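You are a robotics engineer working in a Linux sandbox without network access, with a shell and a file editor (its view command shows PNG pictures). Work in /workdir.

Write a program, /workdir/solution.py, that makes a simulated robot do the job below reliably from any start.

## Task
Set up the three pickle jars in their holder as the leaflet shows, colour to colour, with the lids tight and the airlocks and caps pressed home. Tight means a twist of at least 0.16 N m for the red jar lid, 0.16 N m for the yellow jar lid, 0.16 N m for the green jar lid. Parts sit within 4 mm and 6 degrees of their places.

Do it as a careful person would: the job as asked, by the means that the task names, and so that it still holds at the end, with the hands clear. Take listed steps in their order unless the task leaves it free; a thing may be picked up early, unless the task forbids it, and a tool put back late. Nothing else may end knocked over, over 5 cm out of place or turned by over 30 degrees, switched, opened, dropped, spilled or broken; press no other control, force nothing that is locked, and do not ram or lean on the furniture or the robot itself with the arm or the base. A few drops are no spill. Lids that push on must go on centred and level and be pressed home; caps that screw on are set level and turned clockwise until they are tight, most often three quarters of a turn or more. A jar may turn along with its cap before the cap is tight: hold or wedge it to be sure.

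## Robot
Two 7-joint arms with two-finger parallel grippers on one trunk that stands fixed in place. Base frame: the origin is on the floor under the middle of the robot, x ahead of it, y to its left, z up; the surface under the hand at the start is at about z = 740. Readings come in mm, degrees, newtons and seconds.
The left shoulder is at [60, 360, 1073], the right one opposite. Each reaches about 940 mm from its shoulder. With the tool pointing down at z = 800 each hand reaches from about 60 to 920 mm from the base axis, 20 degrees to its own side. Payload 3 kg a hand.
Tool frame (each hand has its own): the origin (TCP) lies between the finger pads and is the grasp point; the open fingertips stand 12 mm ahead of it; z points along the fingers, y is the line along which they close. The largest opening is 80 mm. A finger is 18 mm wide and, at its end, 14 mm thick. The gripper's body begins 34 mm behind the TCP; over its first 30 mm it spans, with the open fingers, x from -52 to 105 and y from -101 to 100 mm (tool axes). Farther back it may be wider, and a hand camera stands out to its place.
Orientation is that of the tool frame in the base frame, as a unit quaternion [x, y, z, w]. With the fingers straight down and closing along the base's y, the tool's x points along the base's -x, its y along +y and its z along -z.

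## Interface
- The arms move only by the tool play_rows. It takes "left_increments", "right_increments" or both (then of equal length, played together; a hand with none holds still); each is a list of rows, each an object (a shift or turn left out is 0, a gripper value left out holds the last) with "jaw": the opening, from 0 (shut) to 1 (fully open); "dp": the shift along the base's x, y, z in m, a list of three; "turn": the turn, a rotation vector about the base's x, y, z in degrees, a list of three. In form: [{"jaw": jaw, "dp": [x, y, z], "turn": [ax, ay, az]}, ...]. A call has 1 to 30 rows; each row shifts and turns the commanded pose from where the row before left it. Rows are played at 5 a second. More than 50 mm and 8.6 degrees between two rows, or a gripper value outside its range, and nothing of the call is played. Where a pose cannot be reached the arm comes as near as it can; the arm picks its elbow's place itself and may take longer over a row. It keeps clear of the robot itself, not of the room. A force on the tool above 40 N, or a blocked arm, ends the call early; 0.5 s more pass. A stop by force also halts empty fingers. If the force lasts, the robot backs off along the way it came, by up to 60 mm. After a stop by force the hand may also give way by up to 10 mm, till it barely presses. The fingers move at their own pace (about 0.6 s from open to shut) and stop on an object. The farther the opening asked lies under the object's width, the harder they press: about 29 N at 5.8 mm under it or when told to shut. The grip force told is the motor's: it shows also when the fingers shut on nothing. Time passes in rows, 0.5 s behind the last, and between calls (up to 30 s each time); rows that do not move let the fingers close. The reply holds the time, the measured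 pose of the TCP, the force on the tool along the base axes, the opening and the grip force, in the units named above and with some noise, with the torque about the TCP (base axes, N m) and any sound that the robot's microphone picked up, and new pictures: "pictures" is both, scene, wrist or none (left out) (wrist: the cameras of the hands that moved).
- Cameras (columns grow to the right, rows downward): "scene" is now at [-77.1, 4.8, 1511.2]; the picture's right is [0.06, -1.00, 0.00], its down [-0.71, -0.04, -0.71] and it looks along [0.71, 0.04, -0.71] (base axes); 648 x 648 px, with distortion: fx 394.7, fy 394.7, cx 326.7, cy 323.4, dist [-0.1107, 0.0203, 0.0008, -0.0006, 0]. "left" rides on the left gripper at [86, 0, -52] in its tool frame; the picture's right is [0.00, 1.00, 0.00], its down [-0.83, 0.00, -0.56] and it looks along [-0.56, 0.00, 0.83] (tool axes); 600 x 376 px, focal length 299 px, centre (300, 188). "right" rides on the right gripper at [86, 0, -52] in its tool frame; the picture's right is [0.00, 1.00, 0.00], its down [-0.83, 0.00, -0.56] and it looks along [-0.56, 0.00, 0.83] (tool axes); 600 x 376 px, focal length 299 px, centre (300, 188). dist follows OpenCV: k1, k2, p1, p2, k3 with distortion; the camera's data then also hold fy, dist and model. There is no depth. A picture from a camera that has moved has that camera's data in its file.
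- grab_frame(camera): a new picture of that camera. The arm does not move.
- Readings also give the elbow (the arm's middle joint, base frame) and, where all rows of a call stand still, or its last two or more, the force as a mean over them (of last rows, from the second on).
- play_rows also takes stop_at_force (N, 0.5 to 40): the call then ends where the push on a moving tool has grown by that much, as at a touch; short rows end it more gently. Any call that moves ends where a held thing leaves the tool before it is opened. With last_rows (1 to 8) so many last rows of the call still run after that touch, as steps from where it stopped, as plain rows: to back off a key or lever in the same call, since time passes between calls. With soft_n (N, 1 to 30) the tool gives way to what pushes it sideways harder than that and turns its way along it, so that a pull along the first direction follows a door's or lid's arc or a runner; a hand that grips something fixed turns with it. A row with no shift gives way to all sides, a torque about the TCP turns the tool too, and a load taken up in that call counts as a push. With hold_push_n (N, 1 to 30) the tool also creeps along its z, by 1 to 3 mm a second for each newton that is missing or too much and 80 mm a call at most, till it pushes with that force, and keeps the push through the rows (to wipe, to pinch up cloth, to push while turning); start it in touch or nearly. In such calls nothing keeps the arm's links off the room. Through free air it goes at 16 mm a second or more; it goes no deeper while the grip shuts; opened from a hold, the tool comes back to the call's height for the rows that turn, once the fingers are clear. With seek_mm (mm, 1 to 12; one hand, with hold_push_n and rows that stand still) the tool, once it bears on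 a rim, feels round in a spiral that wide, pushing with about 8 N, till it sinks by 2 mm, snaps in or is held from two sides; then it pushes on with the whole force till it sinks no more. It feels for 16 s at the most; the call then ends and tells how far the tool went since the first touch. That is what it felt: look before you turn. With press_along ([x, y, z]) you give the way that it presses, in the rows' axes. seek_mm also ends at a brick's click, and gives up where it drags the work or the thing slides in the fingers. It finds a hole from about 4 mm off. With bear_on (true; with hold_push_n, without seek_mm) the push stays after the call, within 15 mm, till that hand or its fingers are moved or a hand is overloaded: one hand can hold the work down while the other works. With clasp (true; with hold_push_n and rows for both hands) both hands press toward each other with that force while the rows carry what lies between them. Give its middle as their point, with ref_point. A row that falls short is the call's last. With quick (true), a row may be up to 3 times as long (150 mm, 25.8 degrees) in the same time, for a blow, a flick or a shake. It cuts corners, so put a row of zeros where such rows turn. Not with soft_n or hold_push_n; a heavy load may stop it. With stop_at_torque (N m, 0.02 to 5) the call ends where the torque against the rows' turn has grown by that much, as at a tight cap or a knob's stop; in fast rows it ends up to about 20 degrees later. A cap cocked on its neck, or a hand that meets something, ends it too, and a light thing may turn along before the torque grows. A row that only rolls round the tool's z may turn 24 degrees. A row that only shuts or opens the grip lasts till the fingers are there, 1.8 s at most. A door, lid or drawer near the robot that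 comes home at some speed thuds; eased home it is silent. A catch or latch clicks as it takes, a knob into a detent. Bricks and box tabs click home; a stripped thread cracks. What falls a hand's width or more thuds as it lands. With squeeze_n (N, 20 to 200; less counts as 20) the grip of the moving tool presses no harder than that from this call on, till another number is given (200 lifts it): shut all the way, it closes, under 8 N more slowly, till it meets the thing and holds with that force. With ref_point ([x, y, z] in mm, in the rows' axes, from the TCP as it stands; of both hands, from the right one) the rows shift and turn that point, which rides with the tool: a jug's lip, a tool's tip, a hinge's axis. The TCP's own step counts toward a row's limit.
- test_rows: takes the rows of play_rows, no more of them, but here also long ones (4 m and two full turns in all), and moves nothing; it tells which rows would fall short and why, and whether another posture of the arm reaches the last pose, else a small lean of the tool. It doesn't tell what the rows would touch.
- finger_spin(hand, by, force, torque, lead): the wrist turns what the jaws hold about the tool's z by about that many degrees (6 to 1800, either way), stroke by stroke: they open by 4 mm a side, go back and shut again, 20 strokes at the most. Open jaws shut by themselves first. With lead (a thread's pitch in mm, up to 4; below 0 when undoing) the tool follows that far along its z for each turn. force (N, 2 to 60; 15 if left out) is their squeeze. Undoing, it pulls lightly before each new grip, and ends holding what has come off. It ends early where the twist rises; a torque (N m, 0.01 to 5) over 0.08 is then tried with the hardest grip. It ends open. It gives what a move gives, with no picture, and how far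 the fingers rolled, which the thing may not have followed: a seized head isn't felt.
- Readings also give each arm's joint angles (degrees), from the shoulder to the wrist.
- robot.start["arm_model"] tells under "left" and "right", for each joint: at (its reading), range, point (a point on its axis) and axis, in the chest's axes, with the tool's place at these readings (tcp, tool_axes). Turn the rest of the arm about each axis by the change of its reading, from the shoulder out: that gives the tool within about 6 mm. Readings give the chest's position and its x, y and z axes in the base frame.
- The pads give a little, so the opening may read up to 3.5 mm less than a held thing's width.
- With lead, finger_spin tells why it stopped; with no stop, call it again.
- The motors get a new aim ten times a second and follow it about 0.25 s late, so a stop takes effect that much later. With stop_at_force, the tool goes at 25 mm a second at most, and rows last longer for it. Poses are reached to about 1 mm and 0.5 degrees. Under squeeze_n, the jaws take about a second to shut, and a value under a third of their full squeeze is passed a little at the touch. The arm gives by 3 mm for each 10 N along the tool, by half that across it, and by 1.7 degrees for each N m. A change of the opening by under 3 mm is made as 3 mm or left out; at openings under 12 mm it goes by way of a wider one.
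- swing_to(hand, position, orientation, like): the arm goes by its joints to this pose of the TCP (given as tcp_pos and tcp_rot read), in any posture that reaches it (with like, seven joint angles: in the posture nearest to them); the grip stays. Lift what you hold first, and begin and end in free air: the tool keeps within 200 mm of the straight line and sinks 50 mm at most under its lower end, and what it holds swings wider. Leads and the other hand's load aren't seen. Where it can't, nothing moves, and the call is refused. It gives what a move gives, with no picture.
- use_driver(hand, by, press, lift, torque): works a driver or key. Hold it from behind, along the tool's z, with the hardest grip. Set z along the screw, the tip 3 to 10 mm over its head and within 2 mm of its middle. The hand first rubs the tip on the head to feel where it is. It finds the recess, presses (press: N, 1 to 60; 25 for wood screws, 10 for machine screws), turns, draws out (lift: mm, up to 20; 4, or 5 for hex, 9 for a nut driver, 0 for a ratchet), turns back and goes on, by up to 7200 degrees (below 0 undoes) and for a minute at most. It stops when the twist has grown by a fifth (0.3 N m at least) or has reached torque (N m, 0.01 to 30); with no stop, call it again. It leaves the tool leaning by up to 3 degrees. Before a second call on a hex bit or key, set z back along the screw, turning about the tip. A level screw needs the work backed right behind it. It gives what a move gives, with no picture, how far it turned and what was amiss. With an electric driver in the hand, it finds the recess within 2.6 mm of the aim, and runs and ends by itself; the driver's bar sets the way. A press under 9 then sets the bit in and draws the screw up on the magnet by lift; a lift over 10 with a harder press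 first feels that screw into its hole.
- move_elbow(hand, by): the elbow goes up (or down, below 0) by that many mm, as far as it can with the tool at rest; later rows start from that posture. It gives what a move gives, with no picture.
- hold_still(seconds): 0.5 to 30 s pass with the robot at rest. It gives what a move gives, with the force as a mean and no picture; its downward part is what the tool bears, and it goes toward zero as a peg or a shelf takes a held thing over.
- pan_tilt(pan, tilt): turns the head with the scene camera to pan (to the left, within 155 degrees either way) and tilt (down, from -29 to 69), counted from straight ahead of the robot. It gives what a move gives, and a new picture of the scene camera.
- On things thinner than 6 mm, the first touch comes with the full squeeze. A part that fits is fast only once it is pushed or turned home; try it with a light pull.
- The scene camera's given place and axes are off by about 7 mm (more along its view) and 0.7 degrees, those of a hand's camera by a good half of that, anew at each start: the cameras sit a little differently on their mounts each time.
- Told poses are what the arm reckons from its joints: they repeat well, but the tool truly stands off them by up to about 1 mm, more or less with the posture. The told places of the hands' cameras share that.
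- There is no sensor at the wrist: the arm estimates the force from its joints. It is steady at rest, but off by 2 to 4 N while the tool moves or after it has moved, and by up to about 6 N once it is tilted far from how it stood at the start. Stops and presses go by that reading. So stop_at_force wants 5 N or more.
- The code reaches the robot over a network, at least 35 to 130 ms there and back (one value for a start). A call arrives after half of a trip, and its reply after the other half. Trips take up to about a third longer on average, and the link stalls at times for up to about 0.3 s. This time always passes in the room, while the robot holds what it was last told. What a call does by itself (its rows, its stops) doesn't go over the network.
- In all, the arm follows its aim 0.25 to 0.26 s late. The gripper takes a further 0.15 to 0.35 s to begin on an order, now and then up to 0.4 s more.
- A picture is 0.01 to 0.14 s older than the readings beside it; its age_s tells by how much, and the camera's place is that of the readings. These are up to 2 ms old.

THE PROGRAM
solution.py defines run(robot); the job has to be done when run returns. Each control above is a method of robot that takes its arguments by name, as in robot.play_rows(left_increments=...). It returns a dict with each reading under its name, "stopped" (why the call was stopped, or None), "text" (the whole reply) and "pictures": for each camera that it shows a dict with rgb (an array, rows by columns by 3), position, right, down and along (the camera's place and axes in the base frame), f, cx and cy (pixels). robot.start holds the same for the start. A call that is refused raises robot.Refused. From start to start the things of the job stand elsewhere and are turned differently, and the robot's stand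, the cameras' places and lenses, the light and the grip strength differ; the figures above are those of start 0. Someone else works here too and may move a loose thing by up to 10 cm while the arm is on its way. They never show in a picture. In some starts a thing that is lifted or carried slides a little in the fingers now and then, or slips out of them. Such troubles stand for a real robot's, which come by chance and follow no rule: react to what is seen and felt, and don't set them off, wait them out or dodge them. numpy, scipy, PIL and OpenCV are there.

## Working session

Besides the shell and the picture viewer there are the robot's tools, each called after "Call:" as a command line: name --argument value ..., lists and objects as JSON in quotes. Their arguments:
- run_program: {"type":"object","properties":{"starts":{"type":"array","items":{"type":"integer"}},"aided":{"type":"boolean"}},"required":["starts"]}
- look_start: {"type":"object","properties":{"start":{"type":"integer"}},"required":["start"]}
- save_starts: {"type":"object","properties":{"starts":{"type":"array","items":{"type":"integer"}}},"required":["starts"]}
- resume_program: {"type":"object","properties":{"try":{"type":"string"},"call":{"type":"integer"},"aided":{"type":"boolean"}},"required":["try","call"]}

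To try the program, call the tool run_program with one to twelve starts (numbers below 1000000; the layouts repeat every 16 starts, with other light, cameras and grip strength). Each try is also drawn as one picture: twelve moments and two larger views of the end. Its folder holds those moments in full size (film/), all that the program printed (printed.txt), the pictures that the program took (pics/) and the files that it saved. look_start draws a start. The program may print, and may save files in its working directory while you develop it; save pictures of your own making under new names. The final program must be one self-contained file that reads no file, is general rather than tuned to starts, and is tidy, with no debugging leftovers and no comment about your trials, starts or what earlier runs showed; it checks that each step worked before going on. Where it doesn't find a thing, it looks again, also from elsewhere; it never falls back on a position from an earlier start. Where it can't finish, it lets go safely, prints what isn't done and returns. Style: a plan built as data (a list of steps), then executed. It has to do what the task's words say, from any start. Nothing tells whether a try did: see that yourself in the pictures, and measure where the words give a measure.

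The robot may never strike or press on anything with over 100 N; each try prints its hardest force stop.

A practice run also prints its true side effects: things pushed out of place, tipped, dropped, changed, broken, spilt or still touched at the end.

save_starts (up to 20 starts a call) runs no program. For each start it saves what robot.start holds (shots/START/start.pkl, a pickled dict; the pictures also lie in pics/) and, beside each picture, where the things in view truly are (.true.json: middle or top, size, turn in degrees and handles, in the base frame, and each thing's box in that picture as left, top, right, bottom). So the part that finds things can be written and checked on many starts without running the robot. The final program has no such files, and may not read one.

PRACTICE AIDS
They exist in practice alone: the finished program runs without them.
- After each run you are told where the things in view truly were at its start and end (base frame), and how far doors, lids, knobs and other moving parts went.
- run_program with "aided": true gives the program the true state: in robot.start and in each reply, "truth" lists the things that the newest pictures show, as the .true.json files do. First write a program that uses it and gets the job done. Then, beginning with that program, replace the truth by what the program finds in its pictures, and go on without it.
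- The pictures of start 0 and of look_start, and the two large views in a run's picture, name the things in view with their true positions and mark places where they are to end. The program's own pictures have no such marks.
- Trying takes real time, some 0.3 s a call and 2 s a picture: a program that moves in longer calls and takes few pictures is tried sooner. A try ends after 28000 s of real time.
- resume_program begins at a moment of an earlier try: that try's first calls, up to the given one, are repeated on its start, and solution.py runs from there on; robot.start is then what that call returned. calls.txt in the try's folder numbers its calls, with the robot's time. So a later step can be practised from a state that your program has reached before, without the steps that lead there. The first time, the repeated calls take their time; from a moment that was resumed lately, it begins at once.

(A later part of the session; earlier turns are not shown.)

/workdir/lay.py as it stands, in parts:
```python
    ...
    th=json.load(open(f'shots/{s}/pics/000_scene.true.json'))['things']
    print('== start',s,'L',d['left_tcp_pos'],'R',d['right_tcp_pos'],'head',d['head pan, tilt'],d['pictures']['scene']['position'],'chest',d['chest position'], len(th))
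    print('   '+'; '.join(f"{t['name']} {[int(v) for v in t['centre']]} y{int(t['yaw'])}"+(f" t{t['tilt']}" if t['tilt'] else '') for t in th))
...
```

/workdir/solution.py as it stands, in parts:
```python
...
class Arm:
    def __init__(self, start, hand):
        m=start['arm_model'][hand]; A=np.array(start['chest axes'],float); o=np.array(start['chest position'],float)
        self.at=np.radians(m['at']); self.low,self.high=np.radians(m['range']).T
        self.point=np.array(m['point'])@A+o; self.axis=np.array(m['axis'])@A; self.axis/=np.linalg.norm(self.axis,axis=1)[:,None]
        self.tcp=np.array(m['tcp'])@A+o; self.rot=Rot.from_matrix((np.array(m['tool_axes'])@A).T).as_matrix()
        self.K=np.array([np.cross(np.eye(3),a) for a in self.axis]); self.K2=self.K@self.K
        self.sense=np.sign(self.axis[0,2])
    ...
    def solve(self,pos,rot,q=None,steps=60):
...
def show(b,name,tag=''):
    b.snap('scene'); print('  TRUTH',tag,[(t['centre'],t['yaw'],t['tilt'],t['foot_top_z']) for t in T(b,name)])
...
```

```bash
cd /workdir
cat > dev/src/10_geometry.py <<'E'
"""Set up three pickle jars in their holder: jars, weights, lids, airlocks, caps.

Everything is found with the two hand cameras, by fitting the outlines of coloured models to
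the pictures. Lengths are in mm, angles in degrees, poses are 4 x 4 matrices in the base frame.
"""
from dataclasses import dataclass, field
from itertools import product

import cv2
import numpy as np
from scipy.spatial.transform import Rotation

TABLE = 740.0
HANDS = ("left", "right")
COLOURS = ("red", "yellow", "green")
UP = np.array([0.0, 0.0, 1.0])
WORK_AREA = ((250.0, 1080.0), (-640.0, 700.0))


# ---------------------------------------------------------------- poses

def spin(axis, degrees):
    """The rotation matrix for a turn about an axis."""
    axis = np.asarray(axis, float)
    return Rotation.from_rotvec(axis / np.linalg.norm(axis) * degrees, degrees=True).as_matrix()


def turned(yaw=0.0, tilt=0.0):
    """A tilt about y, then a yaw about z."""
    (cy, ct), (sy, st) = np.cos(np.radians([yaw, tilt])), np.sin(np.radians([yaw, tilt]))
    return np.array([[cy * ct, -sy, cy * st], [sy * ct, cy, sy * st], [-st, 0.0, ct]])


def pointing(yaw=0.0, tilt=0.0):
    """The tool pointing down; a positive tilt swings the fingers to the camera's side."""
    return turned(yaw, tilt + 180.0)


def pose_of(position=(0.0, 0.0, 0.0), rotation=np.eye(3)):
    pose = np.eye(4)
    pose[:3, :3], pose[:3, 3] = rotation, position
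    return pose


def shifted(pose, by):
    return pose_of(pose[:3, 3] + by, pose[:3, :3])


def at_height(pose, z):
    return shifted(pose, UP * (z - pose[2, 3]))


def inverse(pose):
    return pose_of(-pose[:3, 3] @ pose[:3, :3], pose[:3, :3].T)


def apply(pose, points):
    return np.asarray(points, float) @ pose[:3, :3].T + pose[:3, 3]


def rotation_vector(matrix):
    return Rotation.from_matrix(matrix).as_rotvec(degrees=True)


def apart(a, b):
    """How far two poses lie from each other: (mm, degrees)."""
    return (np.linalg.norm(a[:3, 3] - b[:3, 3]),
            np.linalg.norm(rotation_vector(a[:3, :3] @ b[:3, :3].T)))


def heading(vector):
    return np.degrees(np.arctan2(vector[1], vector[0]))


def lean(pose):
    """The angle between a thing's own axis and the vertical."""
    return np.degrees(np.arccos(np.clip(pose[2, 2], -1.0, 1.0)))


def wrapped(degrees):
    return (degrees + 180.0) % 360.0 - 180.0


def ramp(value, low, high):
    return np.clip((value - low) / (high - low), 0.0, 1.0)


# ---------------------------------------------------------------- the things

def rings(*profile, count=40):
    """Points on circles round z, given as (radius, height)."""
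    angle = np.arange(count) * 2 * np.pi / count
    return np.concatenate([np.c_[r * np.cos(angle), r * np.sin(angle), np.full(count, float(z))]
                           for r, z in profile])


def corners(xs, ys, zs):
    return np.array(list(product(xs, ys, zs)), float)


def shell(xs, ys, zs, step=10.0):
    """Points all over the faces of a box."""
    spans = [np.linspace(a, b, int(np.ceil((b - a) / step)) + 1) for a, b in (xs, ys, zs)]
    points = corners(*spans)
    return points[((points == points.min(0)) | (points == points.max(0))).any(1)]


@dataclass
class Patch:
    """A convex piece of one tint ("own": the thing's colour). Higher layers hide lower ones."""
    tint: str
    points: np.ndarray
    facing: np.ndarray = None
    layer: int = 0
    least_slant: float = 0.2


@dataclass
class Rim:
    """A circle on a round wall, with the tint above (side 1) or below it (side -1)."""
    tint: str
    radius: float
    height: float
    side: int


@dataclass
class Shape:
    """A kind of thing. Its origin is the middle of its foot as it stands when assembled."""
    patches: list
    solid: np.ndarray
    anchors: tuple = (0,)          # the patches whose blobs suggest where it is
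    rests: tuple = (0,)            # the leans at which it can lie; the first is the usual one
    round: bool = True
    rims: list = field(default_factory=list)

    def __post_init__(self):
        self.height = self.solid[:, 2].max()
        self.middle = UP * self.height / 2

    def resting(self, xy, rotation, support=TABLE):
        """The pose with its middle over xy and its lowest point on the support."""
        foot = (self.solid @ rotation[2]).min()
        return pose_of([*(xy - (rotation @ self.middle)[:2]), support - foot], rotation)


POCKET = {"red": -95.0, "yellow": 0.0, "green": 95.0}
LEAFLET_FACE = turned(0, 20)

SHAPES = {
    "holder": Shape(
        [Patch(c, corners((x - 24, x + 24), (-44.5, -35.5), (34.3,)), UP, 1)
         for c, x in POCKET.items()]
        + [Patch("oak", np.r_[corners((-148, 148), (-43, 43), (34,)),
                              corners((-143, 143), (-48, 48), (34,))], UP)],
        shell((-148, 148), (-48, 48), (0, 34)), anchors=(0, 1, 2), round=False),
    "rack": Shape(
        [Patch("pale", corners((-85, 85), (-26, 26), (18,)), UP)],
        shell((-85, 85), (-26, 26), (0, 18)), round=False),
    "leaflet": Shape(
        [Patch("paper", corners((0,), (-200, 200), (0, 282)) @ LEAFLET_FACE.T, -LEAFLET_FACE[:, 0])],
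        np.r_[shell((0, 4), (-210, 210), (0, 282), 14) @ LEAFLET_FACE.T,
              shell((20, 190), (-210, 210), (0, 40), 25)], round=False),
    "jar": Shape(
        [Patch("own", corners((29.2,), (-20, 20), (46, 70)) @ turned(a).T, turned(a)[:, 0])
         for a in (0, 90, 180, 270)],
        np.r_[shell((-29, 29), (-29, 29), (0, 84)),
              rings((28, 91), (26, 98), (26, 108), (26, 118), count=24)],
        rests=(0, 90), round=False),
    "weight": Shape(
        [Patch("glass", rings((21.5, 0), (21.5, 9.8), (20.3, 11))),
         Patch("glass", rings((7, 11), (7, 26), (6, 27), count=20))],
        np.r_[rings((21.5, 0), (21.5, 11), (12, 11), count=24), rings((7, 19), (7, 27), count=12)],
        rests=(0, 90, 132, 180)),
    "lid": Shape(
        [Patch("own", rings((29.5, 0), (29.5, 14.7))),
         Patch("black", rings((10, 14.7), (10, 18.7), count=24), UP, 1, -0.02)],
        np.r_[rings((29.5, 0), (29.5, 14.7), (20, 14.7), count=32), rings((10, 18.7), count=12)],
        rests=(0, 90, 168, 180)),
    "airlock": Shape(
        [Patch("own", rings((8.8, 21), (16, 33))),
         Patch("own", rings((8.8, 10.5), (8.8, 21), count=24)),
         Patch("grey", rings((16, 33), (16, 90))),
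         Patch("grey", rings((3, 0), (5, 5.5), (5, 10.5), count=16))],
        np.r_[rings((3, 0), (8.8, 10.5), (8.8, 21), count=12),
              rings(*[(16, z) for z in np.linspace(33, 90, 8)], (8, 90), count=16)],
        rests=(90, 180),
        rims=[Rim("own", 8.8, 10.5, 1), Rim("own", 16, 33, -1),
              Rim("own", 16.2, 57.5, 1), Rim("own", 16.2, 59.5, -1)]),
    "cap": Shape(
        [Patch("own", rings((19, 0), (19, 11.5), (17.8, 12.7)))],
        rings((19, 0), (19, 12.7), (9, 12.7), count=24),
        rests=(0, 90, 180)),
}


@dataclass(eq=False)
class Thing:
    kind: str
    colour: str = None
    pose: np.ndarray = None        # None while its place is not known
    placed: bool = False

    @property
    def shape(self):
        return SHAPES[self.kind]

    @property
    def name(self):
        return f"{self.colour} {self.kind}" if self.colour else self.kind

    @property
    def middle(self):
        return apply(self.pose, self.shape.middle)

    def tint(self, part):
        return self.colour if part.tint == "own" else part.tint

    def at(self, pose):
        return Thing(self.kind, self.colour, pose)


# The hand as boxes in the tool frame: (x range, y range, z range).
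HAND_BODY = [((-23, 23), (-102, 102), (-100, -34)), ((-52, -23), (-19, 19), (-82, -45)),
             ((23, 80), (-8, 8), (-100, -66)), ((76, 97), (-15, 15), (-86, -49)),
             ((97, 113), (-15, 15), (-86, -62)), ((-47, 47), (-95, 102), (-170, -100))]
CAMERA = np.array([86.0, 0.0, -52.0])
CAMERA_ALONG = np.array([-0.56, 0.0, 0.83])


def finger_boxes(opening):
    pieces = [(9, 0, 14, (-2, 12)), (10, 0, 20, (-12, -2)), (11, 4, 27, (-36, -12))]
    return [((-x, x), sorted(side * (opening / 2 + y) for y in (near, far)), zs)
            for side in (-1, 1) for x, near, far, zs in pieces]

E
cat > dev/src/20_vision.py <<'E'

# ---------------------------------------------------------------- seeing

def log_colours(rgb):
    """Red over green, blue over green and brightness, as logarithms."""
    level = np.log(cv2.GaussianBlur(rgb.astype(np.float32), (0, 0), 0.7) + 6)
    return np.dstack([level[..., 0] - level[..., 1], level[..., 2] - level[..., 1], level[..., 1]])


# How much a pixel has each tint, from its log colours relative to the table's.
TINTS = {
    "red": lambda r, b, v: ramp(r, 0.40, 0.70) * ramp(b, -0.15, 0.05),
    "yellow": lambda r, b, v: ramp(-b, 0.30, 0.70) * ramp(v, -1.2, -0.9) * ramp(-abs(r), -0.4, -0.25),
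    "green": lambda r, b, v: ramp(-r, 0.45, 0.80),
    "black": lambda r, b, v: ramp(-v, 0.6, 1.0) * ramp(-abs(r + 0.23), -0.6, -0.3) * ramp(b, -0.4, 0.0),
    "glass": lambda r, b, v: ramp(-r - 0.65 * b, 0.04, 0.11) * ramp(b, 0.06, 0.16) * ramp(v, -0.9, -0.6),
    "grey": lambda r, b, v: ramp(b, 0.12, 0.28) * ramp(-abs(r + 0.2), -0.25, -0.15) * ramp(v, -0.9, -0.6),
    "oak": lambda r, b, v: ramp(r - 0.25 * v, 0.09, 0.19) * ramp(-v, 0.1, 0.3) * ramp(-r, -0.45, -0.3),
    "pale": lambda r, b, v: ramp(0.4 * b - r, 0.06, 0.11) * ramp(-b, -0.24, -0.18) * ramp(v, -0.2, 0.0),
    "paper": lambda r, b, v: ramp(b, 0.14, 0.24) * ramp(r, -0.25, -0.2) * ramp(v, -0.2, 0.0),
}


class Eye:
    """A hand's camera: how it truly sits against its told place, and how it sees the table."""

    def __init__(self):
        self.mount = np.eye(4)
        self.table = np.zeros(3, np.float32)


class View:
    """One picture, with the pose and the opening of the hand that took it."""

    def __init__(self, picture, eye, tool, opening):
        self.eye, self.tool, self.opening = eye, tool, opening
        self.rgb = picture["rgb"]
        axes = np.array([picture["right"], picture["down"], picture["along"]]).T
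        self.told = pose_of(picture["position"], Rotation.from_matrix(axes).as_matrix())
        self.focal, self.centre = picture["f"], np.array([picture["cx"], picture["cy"]])
        self.maps = {}

    @property
    def camera(self):
        return self.told @ self.eye.mount

    def local(self, points):
        camera = self.camera
        return (points - camera[:3, 3]) @ camera[:3, :3]

    def project(self, points):
        local = self.local(points)
        return self.focal * local[..., :2] / np.maximum(local[..., 2:], 1.0) + self.centre

    def onto(self, pixel, z):
        """Where the ray through a pixel comes down to the height z (None if it doesn't)."""
        camera = self.camera
        ray = camera[:3, :3] @ np.r_[(pixel - self.centre) / self.focal, 1.0]
        reach = (z - camera[2, 3]) / ray[2]
        return camera[:3, 3] + ray * reach if reach > 0 else None

    def map(self, tint):
        if tint not in self.maps:
            colours = cv2.split(log_colours(self.rgb) - self.eye.table)
            self.maps[tint] = (255 * TINTS[tint](*colours)).astype(np.uint8)
        return self.maps[tint]

    def free(self):
        """The pixels that the fingers and the picture's border leave free."""
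        if "free" not in self.maps:
            mask = np.zeros(self.rgb.shape[:2], np.uint8)
            mask[4:-4, 4:-4] = 1
            for box in finger_boxes(self.opening):
                pixels = self.project(apply(self.tool, corners(*box)))
                cv2.fillConvexPoly(mask, cv2.convexHull(pixels.astype(np.int32)), 0)
            self.maps["free"] = cv2.erode(mask, np.ones((5, 5), np.uint8))
        return self.maps["free"]

    def lookup(self, image, pixels):
        columns, rows = np.moveaxis(np.rint(pixels).astype(int), -1, 0)
        return image[np.clip(rows, 0, image.shape[0] - 1), np.clip(columns, 0, image.shape[1] - 1)]

    def shows(self, points):
        return (self.lookup(self.free(), self.project(points)) > 0) & (self.local(points)[..., 2] > 25)

    def blobs(self, tint):
        """The middle and the area of each patch of a tint."""
        mask = cv2.morphologyEx((self.map(tint) > 127).astype(np.uint8), cv2.MORPH_CLOSE, np.ones((3, 3)))
        outlines, _ = cv2.findContours(mask, cv2.RETR_EXTERNAL, cv2.CHAIN_APPROX_SIMPLE)
        moments = [cv2.moments(cv2.convexHull(outline)) for outline in outlines]
        return [(np.array([m["m10"], m["m01"]]) / m["m00"], m["m00"]) for m in moments if m["m00"] >= 20]


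def faces(patch, pose, view):
    if patch.facing is None:
        return True
    to_camera = view.camera[:3, 3] - apply(pose, patch.points.mean(0))
    return (pose[:3, :3] @ patch.facing) @ to_camera > patch.least_slant * np.linalg.norm(to_camera)


def hull_of(points, view):
    """The corners of a convex piece's outline (as points and pixels) and its sides' normals."""
    pixels = view.project(points)
    order = cv2.convexHull(pixels.astype(np.float32), returnPoints=False)[:, 0]
    sides = np.roll(pixels[order], -1, 0) - pixels[order]
    lengths = np.linalg.norm(sides, axis=1) + 1e-9
    return points[order], pixels[order], np.c_[sides[:, 1], -sides[:, 0]] / lengths[:, None], lengths


def expected_edges(thing, view):
    """Where a thing's edges should show: a list of (tint, points, outward normals in the picture)."""
    if view.local(thing.middle)[2] < 40:
        return []
    hulls = [(patch, *hull_of(apply(thing.pose, patch.points), view))
             for patch in thing.shape.patches if faces(patch, thing.pose, view)]
    edges = []
    for patch, tips, _, normals, lengths in hulls:
        ends = np.cumsum(lengths)
        along = np.arange(1.0, ends[-1], np.clip(ends[-1] / 120, 2.0, 8.0))
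        side = np.searchsorted(ends, along)
        share = (1 - (ends[side] - along) / lengths[side])[:, None]
        points = tips[side] * (1 - share) + np.roll(tips, -1, 0)[side] * share
        pixels, keep = view.project(points), view.shows(points)
        for other, _, outline, outward, _ in hulls:
            if other is not patch and other.layer >= patch.layer:
                keep &= (pixels @ outward.T - (outline * outward).sum(1)).max(1) > 2.0
        edges.append((thing.tint(patch), points[keep], normals[side][keep]))
    for rim in thing.shape.rims if view.local(thing.middle)[2] < 190 else ():
        points = apply(thing.pose, rings((rim.radius, rim.height), count=72))
        radial = (points - points.mean(0)) / rim.radius
        to_camera = view.camera[:3, 3] - points
        keep = view.shows(points) & ((radial * to_camera).sum(1) > 0.4 * np.linalg.norm(to_camera, axis=1))
        pixels = view.project(points)
        normals = (np.roll(pixels, -1, 0) - np.roll(pixels, 1, 0))[:, ::-1] * [1, -1]
        outward = view.project(points - rim.side * thing.pose[:3, 2]) - pixels
        normals *= (np.sign((normals * outward).sum(1)) / (np.linalg.norm(normals, axis=1) + 1e-9))[:, None]
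        edges.append((thing.tint(rim), points[keep], normals[keep]))
    return [edge for edge in edges if len(edge[1]) > 2]


def edge_offsets(view, tint, pixels, normals, reach):
    """How far along each normal the tint ends, to a fraction of a pixel (NaN where it doesn't)."""
    steps = np.arange(-reach - 3, reach + 3.1, 0.5)
    grid = (pixels[:, None] + steps[:, None] * normals[:, None]).astype(np.float32)
    share, colour = (cv2.remap(image, grid, None, cv2.INTER_LINEAR, borderMode=cv2.BORDER_REPLICATE)
                     .astype(float) for image in (view.map(tint), view.rgb))
    inner = np.arange(6, len(steps) - 6)
    drop = sum(share[:, inner - k] - share[:, inner + k] for k in (2, 3, 4)) / (3 * 255)
    best = np.argmax(drop - 0.15 * abs(steps[inner]) / reach, 1)
    each = np.arange(len(pixels))
    window = colour[each[:, None], inner[best][:, None] + np.arange(-4, 5)]
    contrast = window[:, 0] - window[:, -1]
    filled = ((window - window[:, -1:]) * contrast[:, None]).sum(2) / ((contrast ** 2).sum(1)[:, None] + 1e-6)
    offsets = steps[inner[best]] + (np.clip(filled, -0.2, 1.2).sum(1) - 4.5) / 2
    return np.where(drop[each, best] > 0.3, offsets, np.nan)


def edge_errors(thing, view, reach):
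    """For each edge point: the point, pixels gained per mm that it moves, and pixels it is off."""
    edges = expected_edges(thing, view)
    if not edges:
        return np.zeros((0, 3)), np.zeros((0, 3)), np.zeros(0)
    errors = np.concatenate([edge_offsets(view, tint, view.project(points), normals, reach)
                             for tint, points, normals in edges])
    points, normals = (np.concatenate([edge[k] for edge in edges]) for k in (1, 2))
    local = view.local(points)
    slopes = np.c_[normals, -(normals * local[:, :2]).sum(1) / local[:, 2]] * view.focal / local[:, 2:]
    return points, slopes @ view.camera[:3, :3].T, errors


def weighted_edges(thing, view, reach):
    """The edge points that were found, weighted so that stray ones count little."""
    points, slopes, errors = edge_errors(thing, view, reach)
    found = ~np.isnan(errors)
    weights = 0.5 / np.sqrt(1 + (errors[found] / max(0.7, reach / 2.5)) ** 2)
    return points[found], slopes[found] * weights[:, None], errors[found] * weights


def agreement(thing, view, within=1.2):
    """The share of a thing's edge points that lie on an edge of its tint, and how many there are."""
    errors = edge_errors(thing, view, 2)[2]
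    return (float(np.mean(abs(errors) < within)) if len(errors) else 0.0), len(errors)


def motion_rows(points, slopes, about):
    """How the edge errors change with a shift (mm) and a turn (degrees) in the axes of a pose."""
    levers = np.radians(np.cross(points - about[:3, 3], slopes))
    return np.c_[slopes @ about[:3, :3], levers @ about[:3, :3]]


def small_move(change):
    return pose_of(change[:3], Rotation.from_rotvec(change[3:], degrees=True).as_matrix())


# How freely a fit may shift (x, y, z) and turn (about x, y, z) a thing.
ON_TABLE = (30, 30, 0.01, 0.01, 0.01, 20)
IN_FINGERS = (6, 0.3, 6, 0.5, 8, 4)
IN_STACK = (10, 10, 0.01, 0.01, 0.01, 5)
ANY_HEIGHT = (10, 10, 10, 0.01, 0.01, 5)
ANY_WAY = (10, 10, 10, 10, 10, 10)


def fitted(thing, views, freedom=ON_TABLE, reaches=(8, 5, 3, 2, 2), about=None):
    """The thing, moved so that its edges lie on those of the pictures."""
    about = pose_of(thing.middle) if about is None else about
    stiffness = 1 / np.array(freedom, float) ** 2
    change, moved = np.zeros(6), thing
    for reach in reaches:
        normal, pull = np.diag(stiffness), -stiffness * change
        for view in views:
            points, slopes, errors = weighted_edges(moved, view, reach)
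            rows = motion_rows(points, slopes, shifted(about, about[:3, :3] @ change[:3]))
            normal, pull = normal + rows.T @ rows, pull + rows.T @ errors
        change = change + np.linalg.solve(normal, pull)
        moved = thing.at(about @ small_move(change) @ inverse(about) @ thing.pose)
    return moved


def calibrate(things, views):
    """Fit the mounts of the cameras and the places of the things to all pictures at once."""
    eyes = list({id(view.eye): view.eye for view in views}.values())
    freedom = np.array([5, 5, 5, 0.6, 0.6, 0.6] * len(eyes) + list(ON_TABLE) * len(things), float)
    for reach in (9, 7, 5, 4, 3, 2, 2, 2):
        normal, pull = np.diag(1 / freedom ** 2), np.zeros(len(freedom))
        for (k, thing), view in product(enumerate(things), views):
            points, slopes, errors = weighted_edges(thing, view, reach)
            rows = np.c_[-motion_rows(points, slopes, view.camera),
                         motion_rows(points, slopes, pose_of(thing.middle))]
            slots = np.r_[np.arange(6) + 6 * eyes.index(view.eye), np.arange(6) + 6 * (len(eyes) + k)]
            normal[np.ix_(slots, slots)] += rows.T @ rows
            pull[slots] += rows.T @ errors
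        change = np.linalg.solve(normal, pull).reshape(-1, 6)
        for eye, step in zip(eyes, change):
            eye.mount = eye.mount @ small_move(step)
        for thing, step in zip(things, change[len(eyes):]):
            about = pose_of(thing.middle)
            thing.pose = about @ small_move(step) @ inverse(about) @ thing.pose
    for view in views:
        view.maps.pop("free", None)


def tint_share(thing, poses, view):
    """For each pose, how much of the thing's patches shows their tints."""
    total, count = np.zeros(len(poses)), np.zeros(len(poses))
    for patch in thing.shape.patches:
        middle = patch.points.mean(0)
        some = patch.points[::max(1, len(patch.points) // 12)]
        probes = np.concatenate([middle + (some - middle) * part for part in (0.55, 0.8)])
        points = probes @ np.swapaxes(poses[:, :3, :3], 1, 2) + poses[:, None, :3, 3]
        seen = view.shows(points)
        if patch.facing is not None:
            to_camera = view.camera[:3, 3] - points
            slant = ((poses[:, :3, :3] @ patch.facing)[:, None] * to_camera).sum(2)
            seen &= slant > patch.least_slant * np.linalg.norm(to_camera, axis=2)
        total += (view.lookup(view.map(thing.tint(patch)), view.project(points)) * seen).mean(1) / 255
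        count += seen.mean(1)
    return total / np.maximum(count, 0.6)


def guesses(thing, view, rests, supports):
    """Rough poses of a thing: one for each blob that could be a patch of it."""
    shape = thing.shape
    for anchor, rest, support in product(shape.anchors, rests, supports):
        patch = shape.patches[anchor]
        yaws = [0] if shape.round and rest % 180 == 0 else range(0, 360, 6)
        rolls = [0] if shape.round or rest == 0 else range(0, 360, 90)
        poses = np.array([shape.resting(np.zeros(2), turned(yaw, rest) @ turned(roll), support)
                          for yaw, roll in product(yaws, rolls)])
        middles = poses[:, :3, :3] @ patch.points.mean(0) + poses[:, :3, 3]
        for pixel, area in view.blobs(thing.tint(patch)):
            spots = [view.onto(pixel, z) for z in middles[:, 2]]
            if any(spot is None for spot in spots) or not in_work_area(spots[0]):
                continue
            moved = poses.copy()
            moved[:, :3, 3] += np.array(spots) - middles
            shares = tint_share(thing, moved, view)
            pose = moved[np.argmax(shares)]
            whole = cv2.contourArea(hull_of(apply(pose, patch.points), view)[1].astype(np.float32))
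            if shares.max() > 0.45 and 0.4 < area / (whole + 1e-6) < 3.5:
                yield thing.at(pose)


def in_work_area(point):
    return all(low < value < high for value, (low, high) in zip(point, WORK_AREA))


def evidence(thing, views):
    """How well pictures bear out a thing's pose: each counts by how much of it it should show."""
    shares = [agreement(thing, view) for view in views]
    return sum(max(share - 0.45, -0.1) * min(count / 30, 1.0) for share, count in shares)


def candidates(thing, views, rests=None, supports=(TABLE,)):
    """Where a thing may be, as (evidence, thing at that pose), the best first."""
    found = []
    for view in views:
        for guess in guesses(thing, view, rests or thing.shape.rests[:1], supports):
            guess = fitted(guess, [view], reaches=(6, 4, 3, 2))
            if agreement(guess, view)[0] < 0.55 or any(alike(guess, other) for _, other in found):
                continue
            near = [other for other in views if other.shows(guess.middle)] or [view]
            guess = fitted(guess, near, reaches=(4, 3, 2))
            found.append((evidence(guess, near), guess))
    return sorted(found, key=lambda pair: -pair[0])


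def alike(a, b):
    """Whether two poses of a thing are the same as far as its symmetry lets one tell."""
    turn = {"jar": 90, "rack": 180}.get(a.kind, 360)
    twist = (heading(a.pose[:3, 1]) - heading(b.pose[:3, 1]) + turn / 2) % turn - turn / 2
    return (np.linalg.norm(a.middle - b.middle) < 6 and a.pose[:3, 2] @ b.pose[:3, 2] > 0.99
            and (a.shape.round or abs(twist) < 8))


def find_leaflet(views):
    """The leaflet is too large to show as one blob, so its lower edge is searched for."""
    leaflet = Thing("leaflet")
    poses = np.array([pose_of((x, y, TABLE), turned(yaw)) for x, y, yaw in
                      product(range(700, 1080, 12), range(-300, 400, 14), range(-24, 25, 6))])
    paper = np.r_[corners((0,), range(-185, 186, 37), (14,)),
                  corners((0,), (-188, 188), (40, 80, 120))] @ LEAFLET_FACE.T
    beside = np.r_[corners((-14,), range(-185, 186, 37), (0,)),
                   corners((0,), (-222, 222), (15, 40, 80)) @ LEAFLET_FACE.T]
    signs = np.r_[np.ones(len(paper)), -np.ones(len(beside))]
    points = np.r_[paper, beside] @ np.swapaxes(poses[:, :3, :3], 1, 2) + poses[:, None, :3, 3]
    scores = sum((view.lookup(view.map("paper"), view.project(points)) * view.shows(points)) @ signs
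                 for view in views) / 255
    if scores.max() < len(paper):
        return None
    return fitted(leaflet.at(poses[np.argmax(scores)]), views)

E
cat > dev/build.sh <<'E'
#!/bin/sh
cd /workdir; cat dev/src/*.py > solution.py; cp solution.py dev/sol.py
[ -n "$1" ] && for f in "$@"; do cat dev/$f.py >> solution.py; done
python3 -m py_compile solution.py
E
chmod +x dev/build.sh; cat dev/src/*.py > dev/sol.py
cat > dev/ev1.py <<'E'
import sys,pickle,time
from sol import *
def load(s,run='009'):
    d=pickle.load(open(f'/workdir/runs/{run}_start{s}/data.pkl','rb')); eyes={h:Eye() for h in HANDS}; V=[]
    for l in d['log']:
        v=View(l['pic'],eyes[l['hand']],pose_of(*l['tcp']),l['width']); v.tag=l['tag']; v.hand=l['hand']; V.append(v)
    for h in HANDS: eyes[h].table=np.median([np.median(log_colours(v.rgb)[:270].reshape(-1,3),0) for v in V if v.hand==h and v.tag=='survey'],0)
    return d,eyes,V
def truth_of(d,t):
    c=[x for x in d['truth'] if x['name'].split()[-1]==t.kind and (t.colour is None or t.kind=='weight' or x['name'].startswith(t.colour))]
    return min(c,key=lambda x:np.linalg.norm(x['centre'][:2]-t.middle[:2])) if c else None
def draw(v,things,s=1):
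    im=cv2.resize(v.rgb,None,fx=s,fy=s,interpolation=cv2.INTER_CUBIC)
    for t in things:
        P,_,e=edge_errors(t,v,2)
        for p,x in zip(v.project(P),e): cv2.circle(im,tuple(int(round(c)) for c in (p+.5)*s-.5),1 if s>1 else 0,(0,0,255) if abs(x)<1.2 else (255,0,255),-1)
    return im[::-1,::-1]
if __name__=='__main__':
  for s in map(int,sys.argv[1:]):
    d,eyes,V=load(s); S=[v for v in V if v.tag=='survey']; t0=time.time(); print('== start',s)
    for k,c in [('holder',None),('rack',None),('weight',None)]+list(product(('jar','lid','airlock','cap'),COLOURS)):
        C=candidates(Thing(k,c),S); out=[]
        for e,t in C[:4 if k=='weight' else 3]:
            x=truth_of(d,t); out.append('%.2f@%.0f'%(e,np.linalg.norm(x['centre'][:2]-t.middle[:2])) if x else '%.2f@%s'%(e,t.middle.round()))
        print((c or '')[:1]+k[:4],*out,end=' | ')
    L=find_leaflet(S); print('\nleaflet',L.pose[:3,3].round(),heading(L.pose[:3,0]).round(1),'%.1fs'%(time.time()-t0))
E
python3 dev/ev1.py 0 3 4 5 10 15
```

```text
== start 0
hold 0.17@3 -0.07@5 -0.30@516 | rack 1.83@4 1.25@8 | weig 1.04@3 0.73@2 0.04@6 -0.22@153 | rjar 1.05@4 -0.08@371 | yjar 1.01@2 0.06@214 -0.02@211 | gjar 0.31@1 | rlid 0.51@4 0.19@3 | ylid 0.41@4 0.07@4 | glid 0.70@6 -0.30@8 | rairl 0.37@6 | yairl 0.07@3 -0.09@13 | gairl 0.50@6 | rcap 0.23@5 0.10@5 -0.23@733 | ycap 0.75@6 0.73@5 0.65@2 | gcap 0.74@3 | 
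leaflet [854.  80. 740.] -0.9 3.0s
== start 3
hold -0.16@7 -0.33@6 -0.37@9 | rack 1.66@6 -0.50@4 | weig 0.24@8 0.16@1 0.13@10 -0.08@4 | rjar 0.34@5 | yjar 0.33@3 0.00@0 | gjar 0.38@8 -0.30@654 | rlid 0.67@4 0.25@8 | ylid 0.86@4 -0.30@407 -0.46@5 | glid -0.21@10 -0.41@5 | rairl 0.41@3 -0.60@490 | yairl 0.18@5 | gairl 0.49@6 | rcap 0.33@6 -0.05@3 -0.45@7 | ycap 0.15@4 -0.30@436 -0.58@8 | gcap 1.15@5 0.18@22 | 
leaflet [881.  17. 740.] 0.6 2.7s
== start 4
hold 0.02@4 -0.32@7 -0.34@9 | rack 0.54@[ 745. -179.  749.] 0.13@[ 735. -177.  749.] -0.04@[ 746. -179.  749.] | weig 0.35@1 0.08@13 0.01@12 -0.00@2 | rjar 0.49@7 0.46@6 | yjar 0.27@8 0.14@10 | gjar 0.42@9 0.08@13 | rlid -0.06@2 -0.13@5 -0.34@4 | ylid 0.48@4 0.33@7 -0.10@515 | glid 0.34@4 -0.04@4 | rairl -0.08@6 | yairl -0.08@4 -0.10@5 -0.37@4 | gairl 0.21@5 | rcap 0.35@3 -0.19@3 | ycap 0.44@9 -0.01@624 -0.30@574 | gcap 0.26@5 0.04@5 | 
leaflet [819.  64. 740.] -0.2 2.8s
== start 5
hold -0.44@7 -0.46@9 -0.52@11 | rack 0.44@[ 776. -228.  749.] 0.41@[ 776. -235.  749.] 0.38@[ 784. -235.  749.] | weig 0.16@11 0.04@15 -0.10@9 -0.14@12 | rjar 0.36@9 0.14@164 | yjar 0.42@15 -0.10@19 -0.26@438 | gjar 0.30@12 -0.11@337 -0.28@13 | rlid 0.16@14 -0.01@7 -0.16@2 | ylid -0.05@11 -0.29@3 -0.39@4 | glid -0.02@16 -0.03@20 -0.39@8 | rairl -0.15@7 -0.63@12 | yairl -0.17@5 -0.30@37 | gairl -0.24@19 -0.30@7 -0.32@4 | rcap 0.12@8 -0.19@11 -0.30@439 | ycap 0.25@26 0.10@3 -0.10@858 | gcap -0.22@1 -0.24@5 -0.26@6 | 
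leaflet [887. 135. 740.] -1.2 3.0s
== start 10
hold 0.04@5 -0.13@7 | rack 1.74@[ 741. -278.  749.] 0.71@[ 741. -254.  749.] -0.52@[ 747. -293.  749.] | weig 0.07@7 0.04@12 0.02@15 -0.00@12 | rjar 0.46@8 0.19@7 | yjar 0.78@3 -0.50@366 | gjar 0.08@9 -0.15@6 | rlid 1.27@2 | ylid 0.33@6 0.27@7 0.07@8 | glid 0.48@4 0.12@13 | rairl 0.48@2 0.11@10 | yairl 0.03@7 -0.14@4 | gairl -0.17@3 -0.32@9 | rcap 0.67@3 0.07@14 | ycap 0.96@2 0.22@17 | gcap 0.55@3 | 
leaflet [810.  51. 740.] 1.5 2.7s
== start 15
hold 0.70@5 0.48@5 | rack 0.79@[ 842. -187.  749.] 0.63@[ 841. -183.  749.] | weig 0.95@4 0.89@6 0.26@5 | rjar 0.54@8 0.51@7 -0.30@495 | yjar 0.48@6 -0.40@498 | gjar 0.27@8 | rlid 1.61@4 | ylid 0.59@4 | glid 1.39@5 1.05@3 | rairl 0.30@3 0.29@7 0.22@3 | yairl 0.25@3 -0.34@1 | gairl 0.37@6 0.04@8 | rcap 1.02@4 1.00@5 0.77@4 | ycap 1.30@4 -0.40@123 | gcap 0.63@4 -0.30@798 | 
leaflet [929. 145. 740.] 3.3 2.7s
```

```bash
cd /workdir; ls -la . dev dev/src runs shots | head -150; cat dev/build.sh
```

```text
.:
total 44
drwxr-xr-x  7 agent agent 4096 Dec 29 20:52 .
drwxr-xr-x 22 root  root  4096 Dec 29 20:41 ..
drwxr-xr-x  3 agent agent 4096 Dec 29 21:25 dev
-rw-r--r--  1 agent agent  587 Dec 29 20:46 lay.py
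drwxr-xr-x  2 agent agent 4096 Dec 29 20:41 pics
drwxr-xr-x 14 agent agent 4096 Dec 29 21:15 runs
drwxr-xr-x 26 agent agent 4096 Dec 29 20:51 shots
-rw-r--r--  1 agent agent 7047 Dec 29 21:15 solution.py
drwxr-xr-x  3 agent agent 4096 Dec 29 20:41 start0

dev:
total 100
drwxr-xr-x 3 agent agent  4096 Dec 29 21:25 .
drwxr-xr-x 7 agent agent  4096 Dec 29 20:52 ..
-rw-r--r-- 1 agent agent  1493 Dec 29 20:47 base.py
-rwxr-xr-x 1 agent agent   183 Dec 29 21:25 build.sh
-rw-r--r-- 1 agent agent  1732 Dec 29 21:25 ev1.py
-rw-r--r-- 1 agent agent   893 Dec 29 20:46 ex1.py
-rw-r--r-- 1 agent agent  1920 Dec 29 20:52 ex2.py
-rw-r--r-- 1 agent agent  2936 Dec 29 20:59 ex3.py
-rw-r--r-- 1 agent agent  2682 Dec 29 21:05 ex4.py
-rw-r--r-- 1 agent agent  3250 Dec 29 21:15 ex5.py
-rw-r--r-- 1 agent agent  2538 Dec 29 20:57 geo.py
-rw-r--r-- 1 agent agent   610 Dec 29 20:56 kin.py
-rw-r--r-- 1 agent agent  2304 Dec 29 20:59 kin1.py
-rw-r--r-- 1 agent agent   494 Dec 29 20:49 mont.py
-rw-r--r-- 1 agent agent   957 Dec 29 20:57 rectify.py
-rw-r--r-- 1 agent agent 24998 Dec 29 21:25 sol.py
drwxr-xr-x 2 agent agent  4096 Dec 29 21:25 src
-rw-r--r-- 1 agent agent  1565 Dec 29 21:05 st.py
-rw-r--r-- 1 agent agent  2784 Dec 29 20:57 vis0.py

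dev/src:
total 36
drwxr-xr-x 2 agent agent  4096 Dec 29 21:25 .
drwxr-xr-x 3 agent agent  4096 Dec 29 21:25 ..
-rw-r--r-- 1 agent agent  8171 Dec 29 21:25 10_geometry.py
-rw-r--r-- 1 agent agent 16827 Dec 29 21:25 20_vision.py

runs:
total 56
drwxr-xr-x 14 agent agent 4096 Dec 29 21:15 .
drwxr-xr-x  7 agent agent 4096 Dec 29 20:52 ..
drwxr-xr-x  3 agent agent 4096 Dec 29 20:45 002_start1
drwxr-xr-x  4 agent agent 4096 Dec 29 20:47 003_start0
drwxr-xr-x  4 agent agent 4096 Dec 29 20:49 004_start0
drwxr-xr-x  4 agent agent 4096 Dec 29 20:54 006_start0
drwxr-xr-x  4 agent agent 4096 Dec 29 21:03 007_start7
drwxr-xr-x  4 agent agent 4096 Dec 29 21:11 008_start7
drwxr-xr-x  4 agent agent 4096 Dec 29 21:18 009_start0
drwxr-xr-x  4 agent agent 4096 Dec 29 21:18 009_start10
drwxr-xr-x  4 agent agent 4096 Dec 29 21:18 009_start15
drwxr-xr-x  4 agent agent 4096 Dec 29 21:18 009_start3
drwxr-xr-x  4 agent agent 4096 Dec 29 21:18 009_start4
drwxr-xr-x  4 agent agent 4096 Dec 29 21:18 009_start5

shots:
total 104
drwxr-xr-x 26 agent agent 4096 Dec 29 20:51 .
drwxr-xr-x  7 agent agent 4096 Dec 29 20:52 ..
drwxr-xr-x  3 agent agent 4096 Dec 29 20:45 0
drwxr-xr-x  3 agent agent 4096 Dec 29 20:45 1
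drwxr-xr-x  3 agent agent 4096 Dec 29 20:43 10
drwxr-xr-x  3 agent agent 4096 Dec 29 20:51 1003
drwxr-xr-x  3 agent agent 4096 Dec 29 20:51 1009
drwxr-xr-x  3 agent agent 4096 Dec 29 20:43 11
drwxr-xr-x  3 agent agent 4096 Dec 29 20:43 12
drwxr-xr-x  3 agent agent 4096 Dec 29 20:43 13
drwxr-xr-x  3 agent agent 4096 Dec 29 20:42 14
drwxr-xr-x  3 agent agent 4096 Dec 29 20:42 15
drwxr-xr-x  3 agent agent 4096 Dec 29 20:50 16
drwxr-xr-x  3 agent agent 4096 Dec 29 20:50 19
drwxr-xr-x  3 agent agent 4096 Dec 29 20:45 2
drwxr-xr-x  3 agent agent 4096 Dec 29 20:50 20
drwxr-xr-x  3 agent agent 4096 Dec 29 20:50 25
drwxr-xr-x  3 agent agent 4096 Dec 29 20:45 3
drwxr-xr-x  3 agent agent 4096 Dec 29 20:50 35
drwxr-xr-x  3 agent agent 4096 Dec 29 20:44 4
drwxr-xr-x  3 agent agent 4096 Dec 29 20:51 41
drwxr-xr-x  3 agent agent 4096 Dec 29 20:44 5
drwxr-xr-x  3 agent agent 4096 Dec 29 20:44 6
drwxr-xr-x  3 agent agent 4096 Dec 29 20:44 7
drwxr-xr-x  3 agent agent 4096 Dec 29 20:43 8
drwxr-xr-x  3 agent agent 4096 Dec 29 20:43 9
#!/bin/sh
cd /workdir; cat dev/src/*.py > solution.py; cp solution.py dev/sol.py
[ -n "$1" ] && for f in "$@"; do cat dev/$f.py >> solution.py; done
python3 -m py_compile solution.py
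```

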